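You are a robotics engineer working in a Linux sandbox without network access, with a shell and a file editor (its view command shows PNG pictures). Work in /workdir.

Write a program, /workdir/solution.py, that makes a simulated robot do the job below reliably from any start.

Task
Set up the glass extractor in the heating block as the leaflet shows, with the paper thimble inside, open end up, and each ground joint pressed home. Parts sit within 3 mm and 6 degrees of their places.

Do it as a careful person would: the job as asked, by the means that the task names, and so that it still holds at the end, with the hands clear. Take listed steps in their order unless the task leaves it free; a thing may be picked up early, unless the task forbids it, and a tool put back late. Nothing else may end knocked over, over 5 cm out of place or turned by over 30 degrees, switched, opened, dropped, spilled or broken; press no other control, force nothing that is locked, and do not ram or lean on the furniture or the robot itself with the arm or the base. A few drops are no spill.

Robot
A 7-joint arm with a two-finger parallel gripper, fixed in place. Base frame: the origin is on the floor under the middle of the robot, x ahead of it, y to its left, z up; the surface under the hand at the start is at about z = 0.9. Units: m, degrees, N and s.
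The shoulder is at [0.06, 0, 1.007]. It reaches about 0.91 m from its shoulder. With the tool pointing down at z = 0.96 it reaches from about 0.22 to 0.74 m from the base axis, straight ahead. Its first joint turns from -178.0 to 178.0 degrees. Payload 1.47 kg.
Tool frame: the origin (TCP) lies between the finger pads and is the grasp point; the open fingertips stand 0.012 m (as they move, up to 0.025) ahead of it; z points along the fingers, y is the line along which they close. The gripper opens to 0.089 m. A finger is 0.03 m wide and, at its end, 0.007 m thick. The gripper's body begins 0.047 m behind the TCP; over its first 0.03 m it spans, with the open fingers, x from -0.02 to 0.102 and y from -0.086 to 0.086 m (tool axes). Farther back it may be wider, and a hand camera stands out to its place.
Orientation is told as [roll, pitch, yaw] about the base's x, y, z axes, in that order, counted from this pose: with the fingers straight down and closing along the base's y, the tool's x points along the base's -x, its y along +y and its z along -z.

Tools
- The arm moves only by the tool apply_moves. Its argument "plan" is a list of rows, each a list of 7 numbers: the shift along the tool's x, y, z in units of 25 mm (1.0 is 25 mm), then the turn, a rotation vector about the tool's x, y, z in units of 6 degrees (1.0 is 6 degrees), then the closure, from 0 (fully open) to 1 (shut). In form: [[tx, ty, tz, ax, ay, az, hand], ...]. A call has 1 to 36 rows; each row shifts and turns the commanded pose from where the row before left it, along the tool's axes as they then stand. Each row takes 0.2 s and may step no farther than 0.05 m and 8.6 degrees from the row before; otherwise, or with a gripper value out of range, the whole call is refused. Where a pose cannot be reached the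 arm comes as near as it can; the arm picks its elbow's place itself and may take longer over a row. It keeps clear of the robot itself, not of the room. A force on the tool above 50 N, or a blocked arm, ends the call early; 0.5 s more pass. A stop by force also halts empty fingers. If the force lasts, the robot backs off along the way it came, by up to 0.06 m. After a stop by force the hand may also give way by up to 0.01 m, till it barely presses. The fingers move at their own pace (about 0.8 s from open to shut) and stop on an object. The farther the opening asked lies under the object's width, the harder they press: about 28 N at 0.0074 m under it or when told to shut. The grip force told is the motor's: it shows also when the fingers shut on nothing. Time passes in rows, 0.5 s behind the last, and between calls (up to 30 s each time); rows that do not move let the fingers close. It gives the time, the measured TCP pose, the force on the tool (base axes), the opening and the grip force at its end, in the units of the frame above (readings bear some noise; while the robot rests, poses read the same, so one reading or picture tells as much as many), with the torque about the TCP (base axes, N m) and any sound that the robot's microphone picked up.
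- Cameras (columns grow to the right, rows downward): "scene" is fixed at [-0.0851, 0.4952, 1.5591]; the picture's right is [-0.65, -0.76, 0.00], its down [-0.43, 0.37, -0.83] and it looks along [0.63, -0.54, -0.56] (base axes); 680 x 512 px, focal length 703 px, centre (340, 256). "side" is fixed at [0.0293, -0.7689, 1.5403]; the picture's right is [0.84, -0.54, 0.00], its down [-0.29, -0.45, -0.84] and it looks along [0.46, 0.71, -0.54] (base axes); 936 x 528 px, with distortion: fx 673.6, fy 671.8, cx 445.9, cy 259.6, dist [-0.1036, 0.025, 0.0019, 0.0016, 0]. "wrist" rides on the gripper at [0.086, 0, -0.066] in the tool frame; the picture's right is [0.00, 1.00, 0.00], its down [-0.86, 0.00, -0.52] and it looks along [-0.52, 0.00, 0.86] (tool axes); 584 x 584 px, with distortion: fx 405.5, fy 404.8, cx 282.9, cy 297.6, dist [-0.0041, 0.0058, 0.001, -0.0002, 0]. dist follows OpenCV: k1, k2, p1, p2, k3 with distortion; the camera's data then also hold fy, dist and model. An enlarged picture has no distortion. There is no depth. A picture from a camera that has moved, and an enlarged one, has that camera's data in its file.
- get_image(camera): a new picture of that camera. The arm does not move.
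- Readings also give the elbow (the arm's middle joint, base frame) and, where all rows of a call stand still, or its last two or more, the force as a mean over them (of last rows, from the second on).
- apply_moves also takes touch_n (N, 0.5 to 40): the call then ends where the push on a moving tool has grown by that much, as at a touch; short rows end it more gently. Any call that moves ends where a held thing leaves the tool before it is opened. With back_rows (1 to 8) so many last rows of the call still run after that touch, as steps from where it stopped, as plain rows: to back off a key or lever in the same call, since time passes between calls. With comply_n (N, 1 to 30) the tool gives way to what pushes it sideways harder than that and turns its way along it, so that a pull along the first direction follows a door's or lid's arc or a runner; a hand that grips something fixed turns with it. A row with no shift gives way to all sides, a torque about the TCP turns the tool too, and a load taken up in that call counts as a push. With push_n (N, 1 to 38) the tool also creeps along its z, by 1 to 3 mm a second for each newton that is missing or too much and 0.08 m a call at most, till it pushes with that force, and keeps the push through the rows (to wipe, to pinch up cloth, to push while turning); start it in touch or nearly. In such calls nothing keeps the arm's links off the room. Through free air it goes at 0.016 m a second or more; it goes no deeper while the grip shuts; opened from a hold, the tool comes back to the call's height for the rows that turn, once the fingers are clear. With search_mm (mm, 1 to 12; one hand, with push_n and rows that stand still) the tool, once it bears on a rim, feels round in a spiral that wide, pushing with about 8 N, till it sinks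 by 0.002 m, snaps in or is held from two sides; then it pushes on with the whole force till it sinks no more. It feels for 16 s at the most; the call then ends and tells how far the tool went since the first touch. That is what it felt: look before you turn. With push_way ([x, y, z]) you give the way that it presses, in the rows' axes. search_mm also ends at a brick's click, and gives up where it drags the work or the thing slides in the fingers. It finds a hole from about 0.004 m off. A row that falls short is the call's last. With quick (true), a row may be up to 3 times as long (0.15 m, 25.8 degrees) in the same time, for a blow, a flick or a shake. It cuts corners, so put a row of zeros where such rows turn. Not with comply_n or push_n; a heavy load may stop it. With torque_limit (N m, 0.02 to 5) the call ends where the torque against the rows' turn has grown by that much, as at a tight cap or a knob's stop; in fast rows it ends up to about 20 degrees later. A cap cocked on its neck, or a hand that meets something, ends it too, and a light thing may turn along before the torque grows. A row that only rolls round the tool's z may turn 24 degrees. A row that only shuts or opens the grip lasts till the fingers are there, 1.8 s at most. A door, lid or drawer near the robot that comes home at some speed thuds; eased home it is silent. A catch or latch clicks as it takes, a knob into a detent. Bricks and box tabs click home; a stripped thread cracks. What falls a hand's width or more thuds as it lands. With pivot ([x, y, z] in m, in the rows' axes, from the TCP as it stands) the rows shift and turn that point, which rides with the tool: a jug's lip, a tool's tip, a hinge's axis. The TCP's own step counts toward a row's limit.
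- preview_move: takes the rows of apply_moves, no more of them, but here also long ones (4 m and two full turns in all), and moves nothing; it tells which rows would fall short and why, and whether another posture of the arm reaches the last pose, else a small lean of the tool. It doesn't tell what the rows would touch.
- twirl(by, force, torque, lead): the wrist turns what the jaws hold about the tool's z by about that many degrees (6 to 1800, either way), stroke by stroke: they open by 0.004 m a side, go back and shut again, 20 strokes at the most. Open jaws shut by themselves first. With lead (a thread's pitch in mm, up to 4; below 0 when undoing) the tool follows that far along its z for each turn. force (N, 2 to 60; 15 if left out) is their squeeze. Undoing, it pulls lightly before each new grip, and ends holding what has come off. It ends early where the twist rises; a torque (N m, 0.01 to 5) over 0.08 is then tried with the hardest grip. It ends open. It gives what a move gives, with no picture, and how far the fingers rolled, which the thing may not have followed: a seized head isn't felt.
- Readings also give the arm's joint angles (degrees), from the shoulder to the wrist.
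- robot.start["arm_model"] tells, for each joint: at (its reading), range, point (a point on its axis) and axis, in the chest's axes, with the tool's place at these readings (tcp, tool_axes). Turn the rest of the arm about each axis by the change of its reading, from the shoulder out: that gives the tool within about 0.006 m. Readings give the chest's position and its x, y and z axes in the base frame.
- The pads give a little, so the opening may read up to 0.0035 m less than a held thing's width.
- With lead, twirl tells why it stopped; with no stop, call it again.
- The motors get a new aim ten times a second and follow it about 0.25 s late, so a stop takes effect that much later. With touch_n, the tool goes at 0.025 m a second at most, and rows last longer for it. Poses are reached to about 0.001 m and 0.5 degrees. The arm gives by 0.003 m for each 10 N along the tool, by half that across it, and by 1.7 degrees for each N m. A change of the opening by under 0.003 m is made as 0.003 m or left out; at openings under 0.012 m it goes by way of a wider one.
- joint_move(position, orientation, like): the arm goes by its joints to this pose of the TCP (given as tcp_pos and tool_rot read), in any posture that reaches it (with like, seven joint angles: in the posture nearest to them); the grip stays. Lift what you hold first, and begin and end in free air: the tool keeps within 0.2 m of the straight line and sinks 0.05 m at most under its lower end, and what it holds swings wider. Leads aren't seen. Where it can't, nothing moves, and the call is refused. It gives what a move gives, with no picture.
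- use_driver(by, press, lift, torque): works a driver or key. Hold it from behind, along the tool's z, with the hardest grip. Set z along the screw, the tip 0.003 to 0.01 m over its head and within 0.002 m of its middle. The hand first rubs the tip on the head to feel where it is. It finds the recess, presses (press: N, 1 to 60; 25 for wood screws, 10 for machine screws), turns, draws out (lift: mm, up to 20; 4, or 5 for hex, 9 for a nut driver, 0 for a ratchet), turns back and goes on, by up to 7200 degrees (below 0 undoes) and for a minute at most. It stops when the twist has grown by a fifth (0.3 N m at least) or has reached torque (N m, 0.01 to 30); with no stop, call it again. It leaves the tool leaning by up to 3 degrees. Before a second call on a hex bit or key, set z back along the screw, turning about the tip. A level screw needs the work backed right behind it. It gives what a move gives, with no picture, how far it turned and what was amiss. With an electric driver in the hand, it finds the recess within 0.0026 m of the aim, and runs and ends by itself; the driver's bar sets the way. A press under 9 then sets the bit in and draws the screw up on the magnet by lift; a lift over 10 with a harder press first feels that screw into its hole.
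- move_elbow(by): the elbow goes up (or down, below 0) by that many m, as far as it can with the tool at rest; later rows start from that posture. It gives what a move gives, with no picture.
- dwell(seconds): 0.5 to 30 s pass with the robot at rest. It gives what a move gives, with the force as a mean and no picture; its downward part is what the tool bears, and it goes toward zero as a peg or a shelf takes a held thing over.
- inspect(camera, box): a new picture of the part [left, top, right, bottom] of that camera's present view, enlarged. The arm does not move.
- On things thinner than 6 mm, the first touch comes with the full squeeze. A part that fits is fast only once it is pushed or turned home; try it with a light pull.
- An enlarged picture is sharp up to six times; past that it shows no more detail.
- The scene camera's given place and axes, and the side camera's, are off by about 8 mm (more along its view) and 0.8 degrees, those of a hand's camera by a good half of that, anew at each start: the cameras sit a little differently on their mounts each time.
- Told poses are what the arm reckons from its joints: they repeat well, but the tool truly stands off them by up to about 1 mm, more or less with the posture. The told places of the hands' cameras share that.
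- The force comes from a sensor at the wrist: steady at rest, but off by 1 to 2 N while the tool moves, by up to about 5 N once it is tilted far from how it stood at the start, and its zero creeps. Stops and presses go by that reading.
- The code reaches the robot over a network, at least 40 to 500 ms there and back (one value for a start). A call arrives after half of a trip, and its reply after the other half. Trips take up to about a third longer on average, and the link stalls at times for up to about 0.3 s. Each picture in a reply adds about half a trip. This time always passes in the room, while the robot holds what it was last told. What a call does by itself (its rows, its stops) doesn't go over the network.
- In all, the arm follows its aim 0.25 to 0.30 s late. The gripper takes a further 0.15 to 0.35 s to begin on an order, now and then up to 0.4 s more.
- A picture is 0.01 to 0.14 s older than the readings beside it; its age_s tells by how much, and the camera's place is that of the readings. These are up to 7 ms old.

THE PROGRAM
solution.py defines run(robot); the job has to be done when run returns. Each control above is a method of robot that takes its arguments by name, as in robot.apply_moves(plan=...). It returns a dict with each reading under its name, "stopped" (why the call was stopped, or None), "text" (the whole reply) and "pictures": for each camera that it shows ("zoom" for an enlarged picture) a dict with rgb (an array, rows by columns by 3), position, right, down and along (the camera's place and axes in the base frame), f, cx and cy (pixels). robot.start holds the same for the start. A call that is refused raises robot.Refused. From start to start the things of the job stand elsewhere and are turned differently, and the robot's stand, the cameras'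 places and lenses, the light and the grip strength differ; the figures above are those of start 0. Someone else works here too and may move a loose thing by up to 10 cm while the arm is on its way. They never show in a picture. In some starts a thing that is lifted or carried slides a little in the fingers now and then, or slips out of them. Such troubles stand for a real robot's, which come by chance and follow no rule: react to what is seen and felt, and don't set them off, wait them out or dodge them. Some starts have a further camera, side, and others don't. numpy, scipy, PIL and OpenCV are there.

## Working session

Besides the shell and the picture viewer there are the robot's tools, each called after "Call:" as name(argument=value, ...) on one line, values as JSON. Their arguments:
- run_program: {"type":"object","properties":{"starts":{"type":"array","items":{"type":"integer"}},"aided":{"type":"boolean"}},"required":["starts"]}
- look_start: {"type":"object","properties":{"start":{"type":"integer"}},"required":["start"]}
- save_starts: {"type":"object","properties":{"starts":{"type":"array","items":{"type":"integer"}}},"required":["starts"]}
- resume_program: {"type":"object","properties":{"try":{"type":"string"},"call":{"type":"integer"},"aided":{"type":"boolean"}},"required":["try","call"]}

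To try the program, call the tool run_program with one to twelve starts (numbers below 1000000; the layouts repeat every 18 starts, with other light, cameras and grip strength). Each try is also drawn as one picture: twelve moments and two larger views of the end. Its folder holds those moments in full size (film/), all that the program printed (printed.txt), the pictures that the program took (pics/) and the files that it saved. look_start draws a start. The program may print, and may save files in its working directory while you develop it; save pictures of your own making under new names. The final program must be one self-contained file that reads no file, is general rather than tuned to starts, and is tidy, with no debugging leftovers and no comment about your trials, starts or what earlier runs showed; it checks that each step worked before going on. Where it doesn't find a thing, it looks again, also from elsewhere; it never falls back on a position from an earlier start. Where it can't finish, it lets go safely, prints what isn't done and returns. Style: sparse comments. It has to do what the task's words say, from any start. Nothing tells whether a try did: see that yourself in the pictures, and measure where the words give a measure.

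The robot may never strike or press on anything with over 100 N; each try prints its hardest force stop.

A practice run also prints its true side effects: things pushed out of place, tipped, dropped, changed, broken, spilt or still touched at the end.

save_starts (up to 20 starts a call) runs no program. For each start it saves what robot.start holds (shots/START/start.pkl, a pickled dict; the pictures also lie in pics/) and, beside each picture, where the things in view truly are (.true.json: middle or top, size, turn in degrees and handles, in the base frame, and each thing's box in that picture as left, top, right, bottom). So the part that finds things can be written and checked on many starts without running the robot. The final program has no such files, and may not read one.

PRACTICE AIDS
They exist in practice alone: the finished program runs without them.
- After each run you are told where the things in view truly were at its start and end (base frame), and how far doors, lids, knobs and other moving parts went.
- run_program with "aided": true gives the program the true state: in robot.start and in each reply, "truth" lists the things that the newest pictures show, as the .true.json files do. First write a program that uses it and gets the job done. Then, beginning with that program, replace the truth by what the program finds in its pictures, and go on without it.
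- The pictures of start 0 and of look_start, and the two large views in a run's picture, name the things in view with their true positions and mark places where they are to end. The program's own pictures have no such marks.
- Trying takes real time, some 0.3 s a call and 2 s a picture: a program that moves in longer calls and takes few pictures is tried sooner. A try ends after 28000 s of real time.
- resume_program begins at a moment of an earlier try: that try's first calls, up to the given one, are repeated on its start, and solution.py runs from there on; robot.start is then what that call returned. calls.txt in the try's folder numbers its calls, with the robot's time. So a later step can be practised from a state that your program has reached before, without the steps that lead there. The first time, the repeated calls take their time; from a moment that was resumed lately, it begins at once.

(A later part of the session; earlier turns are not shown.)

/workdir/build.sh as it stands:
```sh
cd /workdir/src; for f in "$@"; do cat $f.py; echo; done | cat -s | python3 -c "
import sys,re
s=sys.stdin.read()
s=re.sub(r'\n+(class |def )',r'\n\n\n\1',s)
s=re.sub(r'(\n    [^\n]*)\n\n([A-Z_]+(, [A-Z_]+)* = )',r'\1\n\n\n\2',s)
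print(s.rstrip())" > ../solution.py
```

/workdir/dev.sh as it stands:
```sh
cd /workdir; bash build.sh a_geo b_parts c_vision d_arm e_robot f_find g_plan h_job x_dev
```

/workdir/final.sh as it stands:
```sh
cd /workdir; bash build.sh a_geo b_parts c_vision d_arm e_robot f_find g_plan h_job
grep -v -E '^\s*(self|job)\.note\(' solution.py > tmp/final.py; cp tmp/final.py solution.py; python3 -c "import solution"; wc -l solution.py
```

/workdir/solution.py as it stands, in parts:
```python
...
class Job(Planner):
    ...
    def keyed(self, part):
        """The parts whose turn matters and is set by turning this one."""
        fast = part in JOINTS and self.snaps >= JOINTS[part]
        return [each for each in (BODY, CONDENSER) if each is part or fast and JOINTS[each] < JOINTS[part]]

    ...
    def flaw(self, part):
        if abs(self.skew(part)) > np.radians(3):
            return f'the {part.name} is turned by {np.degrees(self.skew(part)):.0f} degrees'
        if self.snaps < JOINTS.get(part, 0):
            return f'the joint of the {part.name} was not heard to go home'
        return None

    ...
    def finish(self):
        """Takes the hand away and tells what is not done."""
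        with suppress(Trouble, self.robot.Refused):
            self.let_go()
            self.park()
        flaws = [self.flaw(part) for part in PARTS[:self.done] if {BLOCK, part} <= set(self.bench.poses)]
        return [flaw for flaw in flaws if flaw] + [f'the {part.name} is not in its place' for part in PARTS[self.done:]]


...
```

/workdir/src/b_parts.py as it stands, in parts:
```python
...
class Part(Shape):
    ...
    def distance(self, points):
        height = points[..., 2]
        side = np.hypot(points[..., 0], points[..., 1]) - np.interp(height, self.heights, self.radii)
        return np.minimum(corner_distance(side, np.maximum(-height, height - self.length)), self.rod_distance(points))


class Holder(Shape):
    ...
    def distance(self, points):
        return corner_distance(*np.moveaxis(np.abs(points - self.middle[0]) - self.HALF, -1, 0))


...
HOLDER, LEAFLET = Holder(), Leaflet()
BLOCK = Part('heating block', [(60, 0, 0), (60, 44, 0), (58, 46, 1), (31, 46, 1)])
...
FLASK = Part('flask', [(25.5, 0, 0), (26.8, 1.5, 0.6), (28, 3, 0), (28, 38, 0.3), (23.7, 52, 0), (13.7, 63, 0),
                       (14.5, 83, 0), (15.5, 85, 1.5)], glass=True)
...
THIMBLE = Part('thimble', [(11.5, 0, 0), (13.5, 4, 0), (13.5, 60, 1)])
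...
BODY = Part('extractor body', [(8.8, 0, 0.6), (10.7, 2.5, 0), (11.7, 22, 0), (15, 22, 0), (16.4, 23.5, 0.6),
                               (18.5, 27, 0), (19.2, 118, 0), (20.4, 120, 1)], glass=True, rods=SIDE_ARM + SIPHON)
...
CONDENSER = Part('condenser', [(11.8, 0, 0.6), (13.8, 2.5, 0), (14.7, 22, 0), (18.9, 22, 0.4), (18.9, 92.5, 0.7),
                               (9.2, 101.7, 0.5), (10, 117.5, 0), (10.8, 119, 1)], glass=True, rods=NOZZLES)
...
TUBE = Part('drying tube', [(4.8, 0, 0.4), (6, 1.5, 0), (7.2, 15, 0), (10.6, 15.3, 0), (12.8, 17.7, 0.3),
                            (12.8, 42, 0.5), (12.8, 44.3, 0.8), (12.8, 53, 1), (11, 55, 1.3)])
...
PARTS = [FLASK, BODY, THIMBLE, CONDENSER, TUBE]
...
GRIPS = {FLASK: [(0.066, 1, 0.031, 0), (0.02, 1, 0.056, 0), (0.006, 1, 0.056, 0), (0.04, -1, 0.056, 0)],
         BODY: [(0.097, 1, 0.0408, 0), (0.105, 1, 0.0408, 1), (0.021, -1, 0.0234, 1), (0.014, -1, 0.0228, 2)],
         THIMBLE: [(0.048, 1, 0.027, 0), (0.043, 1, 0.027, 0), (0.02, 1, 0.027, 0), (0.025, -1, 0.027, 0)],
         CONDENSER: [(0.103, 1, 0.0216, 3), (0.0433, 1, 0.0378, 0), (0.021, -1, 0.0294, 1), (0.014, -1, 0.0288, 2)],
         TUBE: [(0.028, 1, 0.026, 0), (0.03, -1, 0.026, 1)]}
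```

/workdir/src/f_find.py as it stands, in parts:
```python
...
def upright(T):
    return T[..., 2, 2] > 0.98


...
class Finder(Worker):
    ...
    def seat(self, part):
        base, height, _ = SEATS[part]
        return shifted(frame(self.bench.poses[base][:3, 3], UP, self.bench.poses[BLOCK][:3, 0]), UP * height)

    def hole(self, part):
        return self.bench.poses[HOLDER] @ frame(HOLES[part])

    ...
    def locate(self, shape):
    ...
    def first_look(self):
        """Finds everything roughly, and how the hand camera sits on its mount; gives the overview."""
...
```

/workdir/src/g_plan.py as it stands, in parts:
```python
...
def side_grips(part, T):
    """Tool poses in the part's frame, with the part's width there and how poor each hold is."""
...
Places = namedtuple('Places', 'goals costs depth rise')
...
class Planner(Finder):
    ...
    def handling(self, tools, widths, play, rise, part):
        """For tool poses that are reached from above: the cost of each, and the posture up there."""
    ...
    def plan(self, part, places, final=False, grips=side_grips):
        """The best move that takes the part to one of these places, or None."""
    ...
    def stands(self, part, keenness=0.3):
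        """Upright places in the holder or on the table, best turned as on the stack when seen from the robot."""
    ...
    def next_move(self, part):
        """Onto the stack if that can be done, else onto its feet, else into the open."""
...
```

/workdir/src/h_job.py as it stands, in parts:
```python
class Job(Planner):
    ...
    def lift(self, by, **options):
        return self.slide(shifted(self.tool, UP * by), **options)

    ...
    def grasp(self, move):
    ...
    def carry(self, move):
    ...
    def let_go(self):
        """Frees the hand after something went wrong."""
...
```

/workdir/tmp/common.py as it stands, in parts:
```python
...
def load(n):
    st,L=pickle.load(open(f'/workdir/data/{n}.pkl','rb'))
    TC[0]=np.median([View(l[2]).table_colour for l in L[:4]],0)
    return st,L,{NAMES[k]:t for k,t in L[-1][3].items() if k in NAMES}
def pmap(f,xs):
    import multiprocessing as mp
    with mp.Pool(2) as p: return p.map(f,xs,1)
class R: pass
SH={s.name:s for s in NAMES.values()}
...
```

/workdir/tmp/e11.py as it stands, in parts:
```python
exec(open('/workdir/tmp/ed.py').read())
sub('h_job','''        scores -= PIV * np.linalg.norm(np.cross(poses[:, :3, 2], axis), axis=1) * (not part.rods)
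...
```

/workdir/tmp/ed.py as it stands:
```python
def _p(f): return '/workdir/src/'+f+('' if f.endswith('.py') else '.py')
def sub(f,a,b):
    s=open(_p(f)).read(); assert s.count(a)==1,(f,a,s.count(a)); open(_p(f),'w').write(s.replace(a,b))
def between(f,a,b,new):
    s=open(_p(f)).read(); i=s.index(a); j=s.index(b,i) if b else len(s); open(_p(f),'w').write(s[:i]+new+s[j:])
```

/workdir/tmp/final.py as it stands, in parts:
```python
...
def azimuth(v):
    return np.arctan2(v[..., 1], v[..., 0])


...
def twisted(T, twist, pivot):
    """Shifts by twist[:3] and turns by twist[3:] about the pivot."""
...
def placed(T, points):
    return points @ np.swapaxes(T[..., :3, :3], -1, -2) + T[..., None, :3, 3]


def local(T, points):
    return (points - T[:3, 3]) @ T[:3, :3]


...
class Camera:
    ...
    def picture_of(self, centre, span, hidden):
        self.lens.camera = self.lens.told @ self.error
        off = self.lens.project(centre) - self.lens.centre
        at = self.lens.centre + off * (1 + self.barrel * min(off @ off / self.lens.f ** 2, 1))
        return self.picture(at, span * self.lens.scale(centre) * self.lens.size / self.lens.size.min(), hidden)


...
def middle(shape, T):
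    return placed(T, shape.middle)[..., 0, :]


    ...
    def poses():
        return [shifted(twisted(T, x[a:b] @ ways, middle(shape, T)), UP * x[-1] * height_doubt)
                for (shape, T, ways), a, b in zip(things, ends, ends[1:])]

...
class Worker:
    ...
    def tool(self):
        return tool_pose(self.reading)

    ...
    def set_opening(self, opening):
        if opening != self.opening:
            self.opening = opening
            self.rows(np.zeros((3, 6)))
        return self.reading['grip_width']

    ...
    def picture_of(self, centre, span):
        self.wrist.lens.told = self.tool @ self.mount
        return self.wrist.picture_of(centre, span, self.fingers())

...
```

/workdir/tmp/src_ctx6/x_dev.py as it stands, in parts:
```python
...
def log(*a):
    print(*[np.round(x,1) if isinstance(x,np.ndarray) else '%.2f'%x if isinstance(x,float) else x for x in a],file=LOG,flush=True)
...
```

```bash
cd /workdir; cat > tmp/t93.py <<'EOF'
# planner chain on shuffled layouts
exec(open('tmp/common.py').read())
import glob,collections
LAY={}
for run in sorted(glob.glob('/workdir/runs/03[34]*/log.pkl')):
    st,_,N=pickle.load(open(run,'rb')); i=[i for i,x in enumerate(N) if x[0]=='move'][0]
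    LAY[int(run.split('start')[1].split('/')[0])%18]=(st,{SH[k]:v for k,v in N[i][6].items()})
def one(seed):
    rng=np.random.default_rng(seed); st,P=LAY[seed%18]; r=R(); r.start=st; w=Job(r); w.note=lambda *a:None
    w.bench.level=P[BLOCK][2,3]; B=w.bench.poses={LEAFLET:P[LEAFLET]}
    def fit_in(s):
        for _ in range(300):
            Q=LAY[rng.integers(18)][1]; a=azimuth(P[LEAFLET][:3,0])-azimuth(Q[LEAFLET][:3,0]); a=0 if abs(a)<0.6 else a
            if s is HOLDER or a: Q,a=P,0
            T=Q[s] if abs(Q[s][2,2])<0.04 or not s in(BODY,CONDENSER) else None
            if T is None: continue
            T=twisted(T,np.r_[rng.normal(size=2)*0.025,w.bench.level-Q[BLOCK][2,3],0,0,rng.normal()*0.15 if s is HOLDER else rng.uniform(0,6.28)],middle(s,T))
            if np.hypot(*middle(s,T)[:2])>0.79: continue
            sk=placed(T,s.skin if s is not HOLDER else np.array([(x,y,0.02) for x in np.linspace(-.12,.12,9) for y in(-.04,.04)]))
            if min(sh.distance(local(X,sk)).min() for sh,X in B.items())>(0.003 if s in(BODY,CONDENSER) else 0.03): B[s]=T; return True
    if not all(fit_in(s) for s in(HOLDER,BLOCK,FLASK,THIMBLE,BODY,CONDENSER)): return seed,'skip',None
    B[TUBE]=w.hole(TUBE); txt=''; first=dict(B)
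    for s in PARTS:
        for k in range(5):
            m=w.next_move(s)
            if not m: return seed,txt+' NONE '+s.name,{k.name:v for k,v in B.items()}
            w.vacated.append(middle(s,B[s])); B[s]=w.seat(s) if m.final else m.goal
            txt+='F' if m.final else 's' if upright(m.goal) else 'b'
            if m.final: break
        else: return seed,txt+' LOOP '+s.name,{k.name:v for k,v in B.items()}
    return seed,txt,None
A=pmap(one,range(int(sys.argv[1]),int(sys.argv[2])))
print(collections.Counter(a[1] for a in A)); pickle.dump(A,open('tmp/t93.pkl','wb'))
for a in A:
    if a[2]: s=SH[a[1].split(' ',2)[2]]; T=a[2][s.name]; print(a[0],a[1],middle(s,T),'r %.2f'%np.hypot(*middle(s,T)[:2]),'axis',T[:3,2],'block',a[2]['heating block'][:2,3],'gap %.3f'%min(SH[k].distance(local(X,placed(T,s.skin))).min() for k,X in a[2].items() if k!=s.name))
EOF
time timeout 570 python3 tmp/t93.py 0 72
```

```text
Counter({'FsFFsFF': 56, 'FbsFFsFF': 10, 'FsFFbsFF': 5, 'F NONE extractor body': 1})
3 F NONE extractor body [ 0.1  -0.75  0.92] r 0.76 axis [0.06 1.   0.02] block [ 0.36 -0.41] gap 0.006
real	4m43.698s
user	9m4.258s
sys	0m9.864s
```

```bash
cd /workdir; sed 's/range(int(sys.argv\[1\]),int(sys.argv\[2\]))/range(3,18*int(sys.argv[1]),18)/' tmp/t93.py > tmp/t94.py; time timeout 570 python3 tmp/t94.py 70
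```

```text
Counter({'FsFFsFF': 31, 'FbsFFsFF': 14, 'F NONE extractor body': 12, 'FsFFbsFF': 7, 'FbsFFbsFF': 5, 'FbsFFssFF': 1})
3 F NONE extractor body [ 0.1  -0.75  0.92] r 0.76 axis [0.06 1.   0.02] block [ 0.36 -0.41] gap 0.006
219 F NONE extractor body [ 0.13 -0.78  0.92] r 0.79 axis [-0.14 -0.99  0.02] block [ 0.34 -0.41] gap 0.014
327 F NONE extractor body [ 0.12 -0.77  0.92] r 0.78 axis [0.82 0.58 0.02] block [ 0.38 -0.43] gap 0.009
453 F NONE extractor body [ 0.1  -0.76  0.92] r 0.77 axis [-0.84 -0.54  0.02] block [ 0.35 -0.37] gap 0.005
471 F NONE extractor body [ 0.16 -0.77  0.92] r 0.79 axis [-0.5   0.86  0.02] block [ 0.38 -0.42] gap 0.009
525 F NONE extractor body [ 0.09 -0.78  0.92] r 0.78 axis [0.5  0.87 0.02] block [0.46 0.17] gap 0.005
543 F NONE extractor body [ 0.13 -0.76  0.92] r 0.78 axis [-0.68 -0.73  0.02] block [ 0.33 -0.4 ] gap 0.007
615 F NONE extractor body [ 0.11 -0.78  0.92] r 0.79 axis [-0.77 -0.64  0.02] block [ 0.4  -0.39] gap 0.007
651 F NONE extractor body [ 0.14 -0.75  0.92] r 0.76 axis [-0.4   0.92  0.02] block [ 0.34 -0.4 ] gap 0.007
741 F NONE extractor body [ 0.12 -0.78  0.92] r 0.79 axis [-0.32  0.95  0.02] block [ 0.34 -0.43] gap 0.008
903 F NONE extractor body [ 0.11 -0.78  0.92] r 0.79 axis [0.82 0.58 0.02] block [ 0.33 -0.37] gap 0.018
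1245 F NONE extractor body [ 0.16 -0.77  0.92] r 0.78 axis [ 0.72 -0.69  0.02] block [ 0.34 -0.41] gap 0.003
real	4m5.783s
user	7m55.466s
sys	0m9.507s
```

```bash
cd /workdir; cat > tmp/t95.py <<'EOF'
exec(open('tmp/t93.py').read().split('def one')[0])
A=[a for a in pickle.load(open('tmp/t93.pkl','rb')) if a[2]]
def one(a):
    st,P=LAY[a[0]%18]; r=R(); r.start=st; out=[]
    for reach,elbow in((0.86,44),(0.92,44),(0.86,36),(0.92,36)):
        w=Job(r); w.note=lambda *a:None; w.bench.level=P[BLOCK][2,3]; w.bench.poses={SH[k]:v for k,v in a[2].items()}
        w.bench.REACH=reach; w.arm.low[3]=np.radians(elbow); T=w.bench.poses[BODY]
        holds,widths,costs=side_grips(BODY,T); tk,_=w.handling(T@holds,widths,0.003,0.05,BODY); m=w.next_move(BODY)
        out.append('%3d %s'%(np.isfinite(tk).sum(),'-' if not m else 's' if upright(m.goal) else 'b'))
    return str(a[0])+' '+' | '.join(out)+' leaflet gap %.3f'%LEAFLET.distance(local(w.bench.poses[LEAFLET],placed(T,BODY.skin))).min()
print(*pmap(one,A),sep='\n'); print(np.array(LAY[3][0]['arm_model']['range']).T)
EOF
timeout 570 python3 tmp/t95.py
```

```text
3   0 - |   0 - |   0 - |   0 - leaflet gap 0.101
219   0 - |   5 b |   0 - |  10 b leaflet gap 0.050
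327   0 - |   0 - |   0 - |   0 - leaflet gap 0.037
453   0 - |   0 - |   1 b |   1 b leaflet gap 0.076
471   0 - |   0 - |   0 - |   0 - leaflet gap 0.028
525   0 - |   0 - |   0 - |   0 - leaflet gap 0.096
543   0 - |   0 - |   0 - |   0 - leaflet gap 0.045
615   0 - |   0 - |   0 - |   0 - leaflet gap 0.066
651   0 - |   0 - |   0 - |   0 - leaflet gap 0.047
741   0 - |   0 - |   0 - |   0 - leaflet gap 0.077
903   0 - |   0 - |   0 - |   0 - leaflet gap 0.050
1245   0 - |   2 b |   0 - |   2 b leaflet gap 0.018
[[-175. -116. -175.   -3. -175.  -95. -175.]
 [ 175.  118.  175.  181.  175.  178.  175.]]
```

```bash
cd /workdir; cat tmp/t47.py; python3 tmp/t47.py 02 | awk '{print $5, $8}' | tr -d ')' | sort -n | tail -8 | tr '\n' ';'; python3 tmp/t47.py 03 | awk '{print $5, $8}' | tr -d ')' | sort -n | tr '\n' ';'; cat tmp/t53.py; python3 tmp/t53.py 034
```

```text
# end errors from the last truth in the logs
import pickle,glob,sys,numpy as np
for f in [f for f in sorted(glob.glob('/workdir/runs/*/log.pkl')) if f.split('/')[3][:3]>=sys.argv[1]]:
    try: st,L,N=pickle.load(open(f,'rb'))
    except Exception: continue
    t=L[-1][3]; g=lambda n:np.array(t[n]['centre']); yaw=lambda n:t[n]['yaw']; wr=lambda a:(a+180)%360-180
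    if g('drying tube')[2]<1.2: continue
    b=np.radians(yaw('extractor body')); ax=g('extractor body')[:2]-0.004*np.array([np.cos(b),np.sin(b)])
    d=lambda a,b:1000*np.linalg.norm(a[:2]-b[:2])
    print(f.split('/')[3].ljust(12),'flask %.1f thimble %.1f (to block %.1f) tilt %.0f z %.4f | yaw body %.1f cond %.1f rel %.1f | tube %.1f z %.4f'%(d(g('extraction flask'),g('heating block')),d(g('paper thimble'),ax),d(g('paper thimble'),g('heating block')),t['paper thimble']['tilt'],g('paper thimble')[2],wr(yaw('extractor body')-yaw('heating block')),wr(yaw('coil condenser')-yaw('heating block')),wr(yaw('coil condenser')-yaw('extractor body')),d(g('drying tube'),g('heating block')),g('drying tube')[2]))
1.9 2.2;1.9 2.2;1.9 3.2;2.0 1.0;2.1 3.0;2.5 2.8;2.7 2.8;2.9 3.0;0.1 1.0;0.4 0.0;0.4 1.0;0.5 0.0;0.5 1.0;0.6 0.0;0.6 2.2;0.7 1.0;0.7 1.0;0.9 1.0;0.9 1.4;1.0 1.4;1.2 1.0;1.2 2.0;1.3 1.4;1.4 1.4;1.5 1.0;1.5 1.4;1.5 2.2;1.6 1.0;1.6 2.2;1.7 0.0;1.8 2.2;1.8 2.2;1.8 2.2;1.9 2.0;1.9 3.2;2.5 2.8;# where the thimble lands relative to the body's mouth, in the axes of the tool that let it go
import sys
exec(open('tmp/common.py').read())
import glob
RIM=Shape('rim',120); RIM.arc(20.4,120,(0,1),(1,0)); RIM.skin=BODY.skin
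def one(run):
    try: w,L,N=loadrun(os.path.dirname(run))
    except Exception: return []
    out=[]
    for i,x in enumerate(N):
        if x[0]=='confirm' and x[1]=='thimble' and x[2][2,3]>1 and N[i-1][0]=='lower':
            s,T,n,M=at(w,N,i); v=mkview(L[n-1],M); B=w.bench.poses[BODY]
            f=fit([(THIMBLE,T,3*liberty(THIMBLE,T)),(RIM,B,3*liberty(BODY,B))],[v],(1,0.7,0.5,0.4))
            rel=N[i-1][2]; tool=rel@np.linalg.inv(N[i-1][7]); y=tool[:3,1]; xx=np.cross(y,UP); xx*=np.sign(xx@tool[:3,2]+1e-3*xx@tool[:3,0]); A=np.array([xx,y])
            mv=[m for m in N[:i] if m[0]=='move'][-1]
            out.append('%-12s off %s |%.1f|  rim-belief %s  rel-belief %s  tilt at release %s grip %d z %.3f'%(os.path.basename(os.path.dirname(run)),A@(f.poses[0]-f.poses[1])[:3,3]*1000,np.linalg.norm((f.poses[0]-f.poses[1])[:2,3])*1000,A@(f.poses[1]-B)[:3,3]*1000,A@(rel-B)[:3,3]*1000,np.degrees(A@rel[:3,2]).round(1),np.degrees(np.arccos(-tool[2,2])).round(),rel[2,3]))
    return out
print('\n'.join(sum(pmap(one,sorted(glob.glob('/workdir/runs/'+sys.argv[1]+'*/log.pkl'))),[])))
034_start52  off [-1.43  0.51] |1.5|  rim-belief [-0.12  0.16]  rel-belief [-0.96  0.74]  tilt at release [ 0. -0.] grip 0 z 1.057
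034_start53  off [-0.68  0.17] |0.7|  rim-belief [0.33 0.01]  rel-belief [-0.89 -0.21]  tilt at release [0.2 0. ] grip 60 z 1.055
034_start54  off [ 0.42 -0.02] |0.4|  rim-belief [0.34 0.48]  rel-belief [0.42 0.21]  tilt at release [-0.2  0. ] grip 0 z 1.055
034_start55  off [-0.38  0.11] |0.4|  rim-belief [0.02 0.12]  rel-belief [ 0.63 -0.64]  tilt at release [0.1 0. ] grip 0 z 1.056
034_start56  off [ 0.38 -1.83] |2.0|  rim-belief [-0.48  0.72]  rel-belief [0.12 0.93]  tilt at release [-0.1  0. ] grip 0 z 1.055
034_start57  off [0.43 1.27] |0.8|  rim-belief [0.37 0.15]  rel-belief [-0.31  1.1 ]  tilt at release [0.1 1.2] grip 3 z 1.055
034_start58  off [ 1.25 -1.32] |1.8|  rim-belief [ 0.11 -0.07]  rel-belief [0.28 0.49]  tilt at release [ 0.  -0.1] grip 0 z 1.056
034_start59  off [ 0.56 -1.81] |2.1|  rim-belief [-0.23 -0.47]  rel-belief [-0.1   0.94]  tilt at release [-0.  0.] grip 1 z 1.055
034_start60  off [-0.07 -1.29] |1.2|  rim-belief [ 0.13 -0.14]  rel-belief [ 0.17 -0.23]  tilt at release [-0.1 -0. ] grip 1 z 1.056
034_start61  off [0.54 0.08] |0.6|  rim-belief [-0.03  0.33]  rel-belief [ 0.73 -0.4 ]  tilt at release [-0.3  0. ] grip 1 z 1.055
```

```bash
cd /workdir; cat > src/x_kick.py <<'EOF'
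def work(job):
    if not job.surveyed:
        job.first_look(); job.surveyed=True; job.k=0
        job.locate(BODY); job.locate(CONDENSER)
    else: job.let_go()
    P=THIMBLE; truth=lambda:np.array(job.robot.truth['paper thimble']['centre'])
    while job.k<32:
        job.locate(P); T=job.origin=job.bench.poses[P]
        if not upright(T): job.carry(job.plan(P,job.stands(P))); continue
        keep=GRIPS[P]; GRIPS[P]=keep[:1]
        m=job.plan(P,Places(T[None],np.zeros(1),0.0,0.05)); GRIPS[P]=keep
        job.grasp(m); job.lift(0.045,step=0.012); job.picture_of(middle(P,job.tool@job.in_hand),0.05); a=truth(); tool=job.tool
        kind=job.k%4; job.k+=1; job.held=None
        for o in([],[0.0273],[0.0283],[0.0262,0.0293])[kind]: job.set_opening(o)
        job.set_opening(m.opening); job.lift(0.03); job.picture_of(middle(P,T),0.06); b=truth()
        log('KICK',kind,str(((b-a)@tool[:3,:3]*1000).round(1)),job.robot.truth['paper thimble']['tilt'])
        job.bench.poses[P]=T
Job.work=work
EOF
bash build.sh a_geo b_parts c_vision d_arm e_robot f_find g_plan h_job x_dev x_kick; python3 -c "import solution"; rm -f log.txt
```

```text
(no output)
```

Call:
run_program(starts=[52,56], aided=true)

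```text
start 52: the program ran to its end; ended at 1083 s after 666 calls; force stops 0; side effects: none; picture: runs/035_start52/film.png
truly, at the start (base frame, m): heating block middle [0.571, 0.134, 0.923], turned 169.0 degrees; extraction flask middle [0.542, 0.268, 0.942], turned -25.0 degrees; paper thimble middle [0.412, 0.108, 0.93], turned 155.0 degrees; extractor body middle [0.438, -0.008, 0.918], turned -74.0 degrees; coil condenser middle [0.654, -0.165, 0.915], turned -13.0 degrees; drying tube middle [0.55, -0.21, 0.948], turned -90.0 degrees; glassware holder middle [0.55, -0.13, 0.918], turned -90.0 degrees
truly, at the end (base frame, m): heating block middle [0.571, 0.134, 0.923], turned 169.0 degrees; extraction flask middle [0.542, 0.268, 0.942], turned -25.0 degrees; paper thimble middle [0.398, 0.114, 0.93], turned 159.0 degrees; extractor body middle [0.438, -0.008, 0.918], turned -74.0 degrees; coil condenser middle [0.654, -0.165, 0.915], turned -13.0 degrees; drying tube middle [0.55, -0.21, 0.948], turned -90.0 degrees
truly, parts that move: jet pump knob turns from 0 (shut) to 180 (open) degrees: 0 at the start, 0 to 0 on the way, 0 at the end
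Setback: the thimble slipped out of the fingers.
Not done: the flask is not in its place; the extractor body is not in its place; the thimble is not in its place; the condenser is not in its place; the drying tube is not in its place.

start 56: the program ran to its end; ended at 1008 s after 641 calls; force stops 0; side effects: none; picture: runs/035_start56/film.png
truly, at the start (base frame, m): heating block middle [0.469, -0.04, 0.923], turned -84.0 degrees; extraction flask middle [0.552, 0.178, 0.942], turned 158.0 degrees; paper thimble middle [0.609, 0.048, 0.93], turned 4.0 degrees; extractor body middle [0.681, -0.066, 0.918], turned 8.0 degrees; coil condenser middle [0.69, -0.261, 0.915], turned -14.0 degrees; drying tube middle [0.595, -0.239, 0.948], turned -90.0 degrees
truly, at the end (base frame, m): heating block middle [0.469, -0.04, 0.923], turned -84.0 degrees; extraction flask middle [0.552, 0.178, 0.942], turned 158.0 degrees; paper thimble middle [0.609, 0.048, 0.93], turned -79.0 degrees; extractor body middle [0.681, -0.066, 0.918], turned 8.0 degrees; coil condenser middle [0.69, -0.261, 0.915], turned -14.0 degrees; drying tube middle [0.595, -0.239, 0.948], turned -90.0 degrees
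truly, parts that move: jet pump knob turns from 0 (shut) to 180 (open) degrees: 0 at the start, 0 to 0 on the way, 0 at the end
Not done: the flask is not in its place; the extractor body is not in its place; the thimble is not in its place; the condenser is not in its place; the drying tube is not in its place.
```

```bash
cd /workdir; python3 - <<'EOF'
import re,glob,numpy as np
np.set_printoptions(precision=1,suppress=True,linewidth=170)
for f in sorted(glob.glob('runs/035*/log.txt')):
    D=np.array([[float(x) for x in re.findall(r'-?\d+\.?\d*',l)] for l in open(f) if l.startswith('KICK')])
    for k in range(4):
        d=D[D[:,0]==k]; print(f[9:16],k,'x',d[:,1],'y',d[:,2],'tilt',d[:,4].max(),'rms %.2f'%np.sqrt((d[:,1:3]**2).sum(1).mean()))
EOF
```

```text
start52 0 x [-0.   1.  -0.  -0.2  0.1  1.   0.  -0.2] y [-0.1 -0.9 -0.1 -0.2  0.  -0.3  0.  -1. ] tilt 0.0 rms 0.71
start52 1 x [-0.2 -0.1 -0.  -0.2 -1.1 -0.1  0.   1. ] y [-0.2  0.1  0.2 -1.2  0.6 -0.3 -0.2 -0.2] tilt 0.0 rms 0.74
start52 2 x [-0.1  0.  -0.2 -1.2  0.1 -1.   0.2 -0.1] y [ 0.   0.   0.1 -0.9  0.1  0.1 -0.2  0.2] tilt 0.0 rms 0.66
start52 3 x [-0.2 -0.4  0.9 -0.2  0.  -0.3 -0.2  0.1] y [-1.1  0.  -0.2 -1.   0.1 -0.8 -0.9  0. ] tilt 0.0 rms 0.78
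start56 0 x [ 0.2 -0.3  0.2 -0.2  0.   0.2  0.1  0.2] y [-0.1 -0.2  0.1  0.6  0.   0.7 -0.1 -0.2] tilt 0.0 rms 0.40
start56 1 x [ 0.1  0.1  0.2 -0.2  0.   0.2  0.  -1. ] y [ 0.9  0.1  0.1 -0.8  0.   0.1  0.1 -0.1] tilt 0.0 rms 0.57
start56 2 x [-0.4 -0.3  0.3  0.4 -0.1 -0.5  0.8  0.2] y [-0.9 -0.2  0.9  0.6  0.  -0.9 -0.3  0.2] tilt 0.0 rms 0.74
start56 3 x [ 0.3  0.  -0.  -0.1 -0.2  1.  -0.1 -0.3] y [ 0.1  0.   0.1 -0.4  0.1 -0.3  0.1  0.1] tilt 0.0 rms 0.44
```

```bash
cd /workdir; (python3 tmp/t53.py '02[4-9]'; python3 tmp/t53.py '03[0-4]') > tmp/t53.txt; python3 - <<'EOF'
import re,numpy as np
np.set_printoptions(precision=2,suppress=True,linewidth=170)
L=[l for l in open('/workdir/tmp/t53.txt') if 'off' in l]
D=np.array([[float(x) for x in re.findall(r'-?\d+\.?\d*',l[13:])] for l in L])
print(len(D),'|off|',np.sort(D[:,2])[::-1][:14],'rms x,y',np.sqrt((D[:,:2]**2).mean(0)),'mean',D[:,:2].mean(0))
rel=D[:,5:7]-D[:,3:5]
print('rel rms',np.sqrt((rel**2).mean(0)),'mean',rel.mean(0),'corr',[np.corrcoef(D[:,k],rel[:,k])[0,1].round(2) for k in(0,1)],'tilt corr',[np.corrcoef(D[:,k],D[:,7+k])[0,1].round(2) for k in(0,1)])
for k in np.argsort(-D[:,2])[:10]: print(L[k].rstrip())
EOF
```

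```text
29 |off| [2.2 2.1 2.1 2.1 2.  1.9 1.8 1.8 1.6 1.4 1.2 1.2 1.1 1.1] rms x,y [0.69 1.1 ] mean [0.08 0.03]
rel rms [0.52 0.75] mean [ 0.13 -0.3 ] corr [np.float64(-0.27), np.float64(0.47)] tilt corr [np.float64(-0.43), np.float64(0.11)]
024_start16  off [ 0.41 -2.  ] |2.2|  rim-belief [-0.21 -0.16]  rel-belief [0.31 0.17]  tilt at release [-0.2  0. ] grip 60 z 1.057
024_start12  off [-0.13 -2.33] |2.1|  rim-belief [0.36 0.02]  rel-belief [ 0.03 -1.8 ]  tilt at release [ 0.1 -0.1] grip 0 z 1.057
025_start21  off [-0.21  2.15] |2.1|  rim-belief [-0.2 -0. ]  rel-belief [ 0.  -0.1]  tilt at release [0. 0.] grip 0 z 1.056
028_start37  off [-1.93  1.01] |2.1|  rim-belief [-1.19 -0.21]  rel-belief [0.3  0.86]  tilt at release [ 0.1 -0. ] grip 1 z 1.056
025_start25  off [0.8  1.86] |2.0|  rim-belief [-0.08  0.4 ]  rel-belief [ 0.51 -0.07]  tilt at release [-0.2  0. ] grip 1 z 1.054
026_start32  off [1.87 0.27] |1.9|  rim-belief [ 0.21 -0.44]  rel-belief [ 0.58 -1.5 ]  tilt at release [-0.2 -0.1] grip 1 z 1.054
024_start11  off [-0.11 -2.06] |1.8|  rim-belief [0.2  0.13]  rel-belief [ 0.19 -1.52]  tilt at release [-0.1 -0.1] grip 0 z 1.056
026_start33  off [1.1  1.36] |1.8|  rim-belief [-0.   -0.39]  rel-belief [ 0.22 -0.14]  tilt at release [-0.1  0. ] grip 0 z 1.057
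028_start36  off [0.16 1.49] |1.6|  rim-belief [ 0.01 -0.27]  rel-belief [-0.02  0.07]  tilt at release [0.1 0. ] grip 1 z 1.055
025_start27  off [-0.89 -1.2 ] |1.4|  rim-belief [-0.63 -0.49]  rel-belief [ 0.55 -1.16]  tilt at release [ 0.1 -0. ] grip 61 z 1.057/workdir/tmp/t53.py:16: RuntimeWarning: invalid value encountered in arccos
  out.append('%-12s off %s |%.1f|  rim-belief %s  rel-belief %s  tilt at release %s grip %d z %.3f'%(os.path.basename(os.path.dirname(run)),A@(f.poses[0]-f.poses[1])[:3,3]*1000,np.linalg.norm((f.poses[0]-f.poses[1])[:2,3])*1000,A@(f.poses[1]-B)[:3,3]*1000,A@(rel-B)[:3,3]*1000,np.degrees(A@rel[:3,2]).round(1),np.degrees(np.arccos(-tool[2,2])).round(),rel[2,3]))
multiprocessing.pool.RemoteTraceback: 
"""
Traceback (most recent call last):
  File "/workdir/tmp/t53.py", line 16, in one
    out.append('%-12s off %s |%.1f|  rim-belief %s  rel-belief %s  tilt at release %s grip %d z %.3f'%(os.path.basename(os.path.dirname(run)),A@(f.poses[0]-f.poses[1])[:3,3]*1000,np.linalg.norm((f.poses[0]-f.poses[1])[:2,3])*1000,A@(f.poses[1]-B)[:3,3]*1000,A@(rel-B)[:3,3]*1000,np.degrees(A@rel[:3,2]).round(1),np.degrees(np.arccos(-tool[2,2])).round(),rel[2,3]))
               ~~~~~~~~~~~~~~~~~~~~~~~~~~~~~~~~~~~~~~~~~~~~~~~~~~~~~~~~~~~~~~~~~~~~~~~~~~~~~~~~~~~~~~^~~~~~~~~~~~~~~~~~~~~~~~~~~~~~~~~~~~~~~~~~~~~~~~~~~~~~~~~~~~~~~~~~~~~~~~~~~~~~~~~~~~~~~~~~~~~~~~~~~~~~~~~~~~~~~~~~~~~~~~~~~~~~~~~~~~~~~~~~~~~~~~~~~~~~~~~~~~~~~~~~~~~~~~~~~~~~~~~~~~~~~~~~~~~~~~~~~~~~~~~~~~~~~~~~~~~~~~~~~~~~~~~~~~~~~~~~~~~~~~~~~~~~~~~~~~~~~~~~~~~~
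ValueError: cannot convert float NaN to integer
"""

The above exception was the direct cause of the following exception:

Traceback (most recent call last):
  File "/workdir/tmp/t53.py", line 18, in <module>
    print('\n'.join(sum(pmap(one,sorted(glob.glob('/workdir/runs/'+sys.argv[1]+'*/log.pkl'))),[])))
                        ~~~~^^^^^^^^^^^^^^^^^^^^^^^^^^^^^^^^^^^^^^^^^^^^^^^^^^^^^^^^^^^^^^^^^
  File "<string>", line 17, in pmap
ValueError: cannot convert float NaN to integer
```

```bash
cd /workdir; python3 - <<'EOF'
exec(open('/workdir/tmp/ed.py').read())
sub('h_job',"        flaws = [self.flaw(part) for part in PARTS[:self.done] if {BLOCK, part} <= set(self.bench.poses)]\n","        flaws = [self.flaw(part) for part in PARTS[:self.done] if {BLOCK, *self.keyed(part)} <= set(self.bench.poses)]\n")
EOF
bash final.sh; awk 'length>120' solution.py; python3 - <<'EOF'
import ast,collections,re
src=open('/workdir/solution.py').read(); t=ast.parse(src)
loads=collections.Counter(n.id for n in ast.walk(t) if isinstance(n,ast.Name) and isinstance(n.ctx,ast.Load))+collections.Counter(n.attr for n in ast.walk(t) if isinstance(n,ast.Attribute) and isinstance(n.ctx,ast.Load))
defs={n.name for n in ast.walk(t) if isinstance(n,(ast.FunctionDef,ast.ClassDef))}|{n.attr for n in ast.walk(t) if isinstance(n,ast.Attribute) and isinstance(n.ctx,ast.Store)}|{n.id for n in ast.walk(t) if isinstance(n,ast.Name) and isinstance(n.ctx,ast.Store)}
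print('never read:',sorted(d for d in defs if not loads[d]))
for f in ast.walk(t):
    if isinstance(f,ast.FunctionDef):
        st={n.id for n in ast.walk(f) if isinstance(n,ast.Name) and isinstance(n.ctx,ast.Store)}|{a.arg for a in f.args.args}
        ld={n.id for n in ast.walk(f) if isinstance(n,ast.Name) and isinstance(n.ctx,ast.Load)}
        if st-ld-{'_'}: print(f.name,st-ld-{'_'})
EOF
cp solution.py tmp/final_v1.py; bash dev.sh; rm -rf tmp/src_ctx8; cp -r src tmp/src_ctx8; df -h /workdir | tail -1; du -sh runs
```

```text
1691 solution.py
never read: ['_', 'run']
/dev/vda        252G  9.6G   72G  12% /
7.2G	runs
```

Call:
run_program(starts=[62,63,64,65,66,67,68,69,70,71,72,73], aided=true)

```text
start 62: the program ran to its end; ended at 635 s after 359 calls; force stops 0; side effects: none; picture: runs/036_start62/film.png
truly, at the start (base frame, m): heating block middle [0.509, 0.129, 0.923], turned 94.0 degrees; extraction flask middle [0.462, 0.275, 0.942], turned 127.0 degrees; paper thimble middle [0.54, 0.317, 0.93], turned -2.0 degrees; extractor body middle [0.447, -0.086, 0.918], turned -13.0 degrees; coil condenser middle [0.634, -0.176, 0.915], turned -172.0 degrees; drying tube middle [0.566, -0.225, 0.948], turned -85.0 degrees; glassware holder middle [0.559, -0.146, 0.918], turned -85.0 degrees
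truly, at the end (base frame, m): heating block middle [0.509, 0.129, 0.923], turned 94.0 degrees; extraction flask middle [0.508, 0.129, 0.956], turned 112.0 degrees; paper thimble middle [0.509, 0.128, 1.041], turned -12.0 degrees; extractor body middle [0.508, 0.132, 1.037], turned 94.0 degrees; coil condenser middle [0.496, 0.128, 1.135], turned 94.0 degrees; drying tube middle [0.508, 0.129, 1.207], turned -33.0 degrees
truly, parts that move: jet pump knob turns from 0 (shut) to 180 (open) degrees: 0 at the start, 0 to 0 on the way, 0 at the end
The extractor is set up.

start 63: the program ran to its end; ended at 671 s after 354 calls; force stops 0; side effects: none; picture: runs/036_start63/film.png
truly, at the start (base frame, m): heating block middle [0.586, 0.078, 0.923], turned -107.0 degrees; extraction flask middle [0.457, 0.033, 0.942], turned -4.0 degrees; paper thimble middle [0.611, 0.362, 0.93], turned -116.0 degrees; extractor body middle [0.707, -0.288, 0.918], turned -65.0 degrees; coil condenser middle [0.473, 0.122, 0.915], turned -89.0 degrees; drying tube middle [0.629, -0.217, 0.948], turned -89.0 degrees
truly, at the end (base frame, m): heating block middle [0.586, 0.078, 0.923], turned -107.0 degrees; extraction flask middle [0.587, 0.079, 0.956], turned -3.0 degrees; paper thimble middle [0.586, 0.078, 1.041], turned -123.0 degrees; extractor body middle [0.585, 0.075, 1.037], turned -106.0 degrees; coil condenser middle [0.599, 0.075, 1.135], turned -106.0 degrees; drying tube middle [0.587, 0.079, 1.207], turned -59.0 degrees
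truly, parts that move: jet pump knob turns from 0 (shut) to 180 (open) degrees: 0 at the start, 0 to 0 on the way, 0 at the end
The extractor is set up.

start 64: the program ran to its end; ended at 739 s after 455 calls; force stops 0; side effects: none; picture: runs/036_start64/film.png
truly, at the start (base frame, m): heating block middle [0.544, 0.027, 0.923], turned -13.0 degrees; extraction flask middle [0.575, 0.197, 0.942], turned -39.0 degrees; paper thimble middle [0.473, 0.182, 0.93], turned -30.0 degrees; extractor body middle [0.383, -0.148, 0.917], turned -13.0 degrees; coil condenser middle [0.485, -0.346, 0.918], turned 69.0 degrees; drying tube middle [0.428, -0.283, 0.948], turned -99.0 degrees; glassware holder middle [0.441, -0.204, 0.918], turned -99.0 degrees
truly, at the end (base frame, m): heating block middle [0.544, 0.027, 0.923], turned -13.0 degrees; extraction flask middle [0.544, 0.026, 0.956], turned -59.0 degrees; paper thimble middle [0.542, 0.027, 1.041], turned -32.0 degrees; extractor body middle [0.547, 0.025, 1.037], turned -14.0 degrees; coil condenser middle [0.547, 0.038, 1.135], turned -14.0 degrees; drying tube middle [0.544, 0.026, 1.207], turned -55.0 degrees
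Setback: the thimble slipped out of the fingers.
The extractor is set up.

start 65: the program ran to its end; ended at 580 s after 365 calls; force stops 0; side effects: none; picture: runs/036_start65/film.png
truly, at the start (base frame, m): heating block middle [0.47, 0.011, 0.923], turned -107.0 degrees; extraction flask middle [0.597, 0.24, 0.942], turned 119.0 degrees; paper thimble middle [0.582, -0.051, 0.93], turned -88.0 degrees; extractor body middle [0.481, 0.213, 0.918], turned 118.0 degrees; coil condenser middle [0.617, 0.03, 0.915], turned -61.0 degrees; drying tube middle [0.542, -0.31, 0.948], turned -97.0 degrees; glassware holder middle [0.552, -0.23, 0.918], turned -97.0 degrees
truly, at the end (base frame, m): heating block middle [0.47, 0.011, 0.923], turned -107.0 degrees; extraction flask middle [0.47, 0.011, 0.956], turned 90.0 degrees; paper thimble middle [0.47, 0.011, 1.041], turned -87.0 degrees; extractor body middle [0.469, 0.008, 1.037], turned -106.0 degrees; coil condenser middle [0.482, 0.008, 1.135], turned -107.0 degrees; drying tube middle [0.47, 0.011, 1.207], turned -69.0 degrees
The extractor is set up.

start 66: the program ran to its end; ended at 909 s after 584 calls; force stops 0; side effects: none; picture: runs/036_start66/film.png
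truly, at the start (base frame, m): heating block middle [0.538, 0.044, 0.923], turned -129.0 degrees; extraction flask middle [0.612, 0.22, 0.942], turned -130.0 degrees; paper thimble middle [0.489, 0.353, 0.93], turned -126.0 degrees; extractor body middle [0.594, -0.3, 0.918], turned 139.0 degrees; coil condenser middle [0.46, -0.175, 0.915], turned 40.0 degrees; drying tube middle [0.514, -0.32, 0.948], turned -105.0 degrees
truly, at the end (base frame, m): heating block middle [0.538, 0.044, 0.923], turned -129.0 degrees; extraction flask middle [0.539, 0.044, 0.956], turned -138.0 degrees; paper thimble middle [0.54, 0.044, 1.041], turned -166.0 degrees; extractor body middle [0.536, 0.041, 1.037], turned -129.0 degrees; coil condenser middle [0.548, 0.036, 1.135], turned -129.0 degrees; drying tube middle [0.539, 0.044, 1.207], turned -60.0 degrees
truly, parts that move: jet pump knob turns from 0 (shut) to 180 (open) degrees: 0 at the start, 0 to 0 on the way, 0 at the end
Setback: the flask slipped out of the fingers.
Setback: the condenser slipped out of the fingers.
Setback: the condenser slipped out of the fingers.
The extractor is set up.

start 67: the program ran to its end; ended at 580 s after 342 calls; force stops 0; side effects: none; picture: runs/036_start67/film.png
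truly, at the start (base frame, m): heating block middle [0.472, 0.169, 0.923], turned 10.0 degrees; extraction flask middle [0.574, 0.31, 0.942], turned 86.0 degrees; paper thimble middle [0.491, 0.298, 0.93], turned 27.0 degrees; extractor body middle [0.572, -0.28, 0.918], turned 61.0 degrees; coil condenser middle [0.541, 0.015, 0.915], turned -143.0 degrees; drying tube middle [0.552, -0.195, 0.948], turned -69.0 degrees
truly, at the end (base frame, m): heating block middle [0.472, 0.169, 0.923], turned 10.0 degrees; extraction flask middle [0.473, 0.169, 0.956], turned 71.0 degrees; paper thimble middle [0.474, 0.168, 1.041], turned 5.0 degrees; extractor body middle [0.476, 0.169, 1.037], turned 10.0 degrees; coil condenser middle [0.47, 0.181, 1.135], turned 10.0 degrees; drying tube middle [0.473, 0.169, 1.207], turned -25.0 degrees
truly, parts that move: jet pump knob turns from 0 (shut) to 180 (open) degrees: 0 at the start, 0 to 0 on the way, 0 at the end
The extractor is set up.

start 68: the program ran to its end; ended at 847 s after 567 calls; force stops 0; side effects: none; picture: runs/036_start68/film.png
truly, at the start (base frame, m): heating block middle [0.447, 0.195, 0.923], turned -146.0 degrees; extraction flask middle [0.634, 0.401, 0.942], turned 114.0 degrees; paper thimble middle [0.572, 0.032, 0.93], turned -74.0 degrees; extractor body middle [0.385, -0.16, 0.918], turned 4.0 degrees; coil condenser middle [0.374, -0.04, 0.92], turned 17.0 degrees; drying tube middle [0.455, -0.162, 0.948], turned -89.0 degrees; glassware holder middle [0.454, -0.082, 0.918], turned -89.0 degrees
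truly, at the end (base frame, m): heating block middle [0.447, 0.195, 0.923], turned -146.0 degrees; extraction flask middle [0.447, 0.194, 0.956], turned 99.0 degrees; paper thimble middle [0.447, 0.195, 1.041], turned -45.0 degrees; extractor body middle [0.444, 0.192, 1.037], turned -146.0 degrees; coil condenser middle [0.454, 0.184, 1.135], turned -146.0 degrees; drying tube middle [0.447, 0.194, 1.207], turned -44.0 degrees
Setback: the extractor body slipped out of the fingers.
Setback: the condenser slipped out of the fingers.
The extractor is set up.

start 69: the program ran to its end; ended at 729 s after 478 calls; force stops 0; side effects: none; picture: runs/036_start69/film.png
truly, at the start (base frame, m): heating block middle [0.515, 0.009, 0.923], turned 72.0 degrees; extraction flask middle [0.534, 0.188, 0.942], turned 147.0 degrees; paper thimble middle [0.663, 0.21, 0.93], turned -98.0 degrees; extractor body middle [0.672, -0.136, 0.918], turned -142.0 degrees; coil condenser middle [0.699, -0.016, 0.919], turned 147.0 degrees; drying tube middle [0.602, -0.346, 0.948], turned -91.0 degrees
truly, at the end (base frame, m): heating block middle [0.515, 0.009, 0.923], turned 72.0 degrees; extraction flask middle [0.515, 0.01, 0.956], turned 137.0 degrees; paper thimble middle [0.514, 0.011, 1.041], turned -125.0 degrees; extractor body middle [0.516, 0.013, 1.037], turned 70.0 degrees; coil condenser middle [0.503, 0.014, 1.135], turned 71.0 degrees; drying tube middle [0.515, 0.01, 1.207], turned -61.0 degrees
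Setback: the extractor body slipped out of the fingers.
The extractor is set up.

start 70: the program ran to its end; ended at 899 s after 571 calls; force stops 0; side effects: none; picture: runs/036_start70/film.png
truly, at the start (base frame, m): heating block middle [0.571, 0.134, 0.923], turned 169.0 degrees; extraction flask middle [0.542, 0.268, 0.942], turned -25.0 degrees; paper thimble middle [0.412, 0.108, 0.93], turned 155.0 degrees; extractor body middle [0.438, -0.008, 0.918], turned -74.0 degrees; coil condenser middle [0.654, -0.165, 0.915], turned -13.0 degrees; drying tube middle [0.55, -0.21, 0.948], turned -90.0 degrees; glassware holder middle [0.55, -0.13, 0.918], turned -90.0 degrees
truly, at the end (base frame, m): heating block middle [0.571, 0.134, 0.923], turned 169.0 degrees; extraction flask middle [0.57, 0.135, 0.956], turned -41.0 degrees; paper thimble middle [0.571, 0.135, 1.041], turned 161.0 degrees; extractor body middle [0.566, 0.136, 1.037], turned 167.0 degrees; coil condenser middle [0.568, 0.123, 1.135], turned 169.0 degrees; drying tube middle [0.57, 0.135, 1.207], turned -47.0 degrees
truly, parts that move: jet pump knob turns from 0 (shut) to 180 (open) degrees: 0 at the start, 0 to 0 on the way, 0 at the end
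Setback: the extractor body slipped out of the fingers.
Setback: the condenser slipped out of the fingers.
The extractor is set up.

start 71: the program ran to its end; ended at 668 s after 429 calls; force stops 0; side effects: none; picture: runs/036_start71/film.png
truly, at the start (base frame, m): heating block middle [0.646, 0.152, 0.923], turned -145.0 degrees; extraction flask middle [0.459, -0.092, 0.942], turned -151.0 degrees; paper thimble middle [0.606, 0.28, 0.93], turned 29.0 degrees; extractor body middle [0.512, 0.255, 0.918], turned 66.0 degrees; coil condenser middle [0.693, 0.027, 0.916], turned -49.0 degrees; drying tube middle [0.587, -0.208, 0.948], turned -95.0 degrees; glassware holder middle [0.595, -0.128, 0.918], turned -95.0 degrees
truly, at the end (base frame, m): heating block middle [0.646, 0.152, 0.923], turned -145.0 degrees; extraction flask middle [0.645, 0.152, 0.956], turned -120.0 degrees; paper thimble middle [0.644, 0.153, 1.041], turned 29.0 degrees; extractor body middle [0.642, 0.15, 1.037], turned -144.0 degrees; coil condenser middle [0.652, 0.142, 1.135], turned -144.0 degrees; drying tube middle [0.645, 0.152, 1.207], turned -5.0 degrees
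The extractor is set up.

start 72: the program ran to its end; ended at 699 s after 407 calls; force stops 0; side effects: none; picture: runs/036_start72/film.png
truly, at the start (base frame, m): heating block middle [0.53, -0.064, 0.923], turned -91.0 degrees; extraction flask middle [0.454, 0.128, 0.942], turned 47.0 degrees; paper thimble middle [0.341, 0.145, 0.93], turned -100.0 degrees; extractor body middle [0.625, -0.334, 0.918], turned 114.0 degrees; coil condenser middle [0.404, -0.078, 0.915], turned 15.0 degrees; drying tube middle [0.52, -0.376, 0.948], turned -101.0 degrees
truly, at the end (base frame, m): heating block middle [0.53, -0.064, 0.923], turned -91.0 degrees; extraction flask middle [0.531, -0.064, 0.956], turned 18.0 degrees; paper thimble middle [0.532, -0.063, 1.041], turned -124.0 degrees; extractor body middle [0.531, -0.067, 1.037], turned -89.0 degrees; coil condenser middle [0.543, -0.064, 1.135], turned -90.0 degrees; drying tube middle [0.531, -0.064, 1.207], turned -71.0 degrees
truly, parts that move: jet pump knob turns from 0 (shut) to 180 (open) degrees: 0 at the start, 0 to 0 on the way, 0 at the end
The extractor is set up.

start 73: the program ran to its end; ended at 580 s after 379 calls; force stops 0; side effects: none; picture: runs/036_start73/film.png
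truly, at the start (base frame, m): heating block middle [0.476, -0.062, 0.923], turned 96.0 degrees; extraction flask middle [0.554, 0.327, 0.942], turned -40.0 degrees; paper thimble middle [0.54, 0.185, 0.93], turned 21.0 degrees; extractor body middle [0.628, 0.094, 0.918], turned -32.0 degrees; coil condenser middle [0.522, 0.051, 0.915], turned -48.0 degrees; drying tube middle [0.617, -0.258, 0.948], turned -85.0 degrees; glassware holder middle [0.609, -0.178, 0.918], turned -85.0 degrees
truly, at the end (base frame, m): heating block middle [0.476, -0.062, 0.923], turned 96.0 degrees; extraction flask middle [0.477, -0.062, 0.956], turned -71.0 degrees; paper thimble middle [0.475, -0.061, 1.041], turned -6.0 degrees; extractor body middle [0.476, -0.058, 1.037], turned 97.0 degrees; coil condenser middle [0.464, -0.063, 1.135], turned 96.0 degrees; drying tube middle [0.477, -0.062, 1.207], turned -70.0 degrees
truly, parts that move: jet pump knob turns from 0 (shut) to 180 (open) degrees: 0 at the start, 0 to 0 on the way, 0 at the end
The extractor is set up.
```

```bash
cd /workdir; for f in runs/03[346]_*/log.txt; do awk -v r=$(echo $f | cut -d/ -f2) '/ move /{m=$0; h=0} / held /{h++} /left the tool/{l=$0} /trouble/ && /slip|slid/{split(m,a," "); split(l,b," "); print r, a[5],a[6],a[7],a[8],a[9],a[10], "to z", a[length(a)], "held", h, "|", b[2], b[3], (match(l,/row [0-9]+/)?substr(l,RSTART,RLENGTH):"")}' $f; done; echo; for d in runs/036_*; do echo $d $(grep -E " confirm " $d/log.txt | awk '$NF<1.1{printf "%s:%s:%s ",$1,$5,$NF}') cand $(grep -c candidate $d/log.txt) lower $(grep -E " lower " $d/log.txt | awk '$6>3||$6<-3{printf "%s:%s:%s ",$1,$5,$6}'); done; grep -h " move " runs/03[346]_*/log.txt | awk '{print $5}' | sort | uniq -c
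```

```text
033_start50 condenser a0v s127 w22 c1.9 to to z 1.075] held 1 | z 1.0887 row 5
034_start60 thimble a0v s72 w27 c3.1 to to z 1.056] held 1 | z 1.0228 row 5
034_start60 thimble a0v s72 w27 c3.1 to to z 1.056] held 1 | z 1.0179 row 5
034_start60 thimble a0v s72 w27 c3.1 to to z 1.056] held 1 | jm like 
036_start64 thimble a0v s72 w27 c3.1 to to z 1.056] held 1 | z 1.0148 row 5
036_start66 flask a0v s90 w31 c1.4 to to z 0.914] held 1 | z 1.0402 row 5
036_start66 condenser a75^ s64 w38 c4.5 to to z 0.914] held 1 | z 0.9901 row 5
036_start66 condenser a15^ s131 w22 c2.0 to to z 1.075] held 1 | z 1.0835 row 4
036_start68 body a0v s120 w41 c1.3 to to z 0.977] held 1 | z 1.0813 row 5
036_start68 condenser a0v s127 w22 c1.8 to to z 1.075] held 1 | jm like 
036_start69 body a0v s120 w41 c1.5 to to z 0.977] held 1 | jm like 
036_start70 body a0v s120 w41 c1.7 to to z 0.976] held 1 | z 1.0786 row 5
036_start70 condenser a15^ s131 w22 c2.0 to to z 1.074] held 1 | z 1.0945 row 5

runs/036_start62 cand 0 lower 46:condenser:20.74 49:condenser:-4.29
runs/036_start63 cand 0 lower 46:condenser:3.40
runs/036_start64 cand 0 lower
runs/036_start65 cand 0 lower
runs/036_start66 63:condenser:0.02 64:condenser:-0.31 cand 1 lower
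runs/036_start67 cand 0 lower
runs/036_start68 72:condenser:0.01 cand 1 lower
runs/036_start69 9:body:0.37 cand 1 lower
runs/036_start70 67:condenser:0.48 69:condenser:0.48 cand 1 lower 56:condenser:19.42
runs/036_start71 9:body:0.18 cand 1 lower
runs/036_start72 9:body:0.28 11:body:0.29 12:body:0.08 cand 1 lower
runs/036_start73 9:body:1.05 15:flask:0.09 58:body:0.96 cand 1 lower
     69 body
    104 condenser
     31 flask
     35 thimble
     30 tube
```

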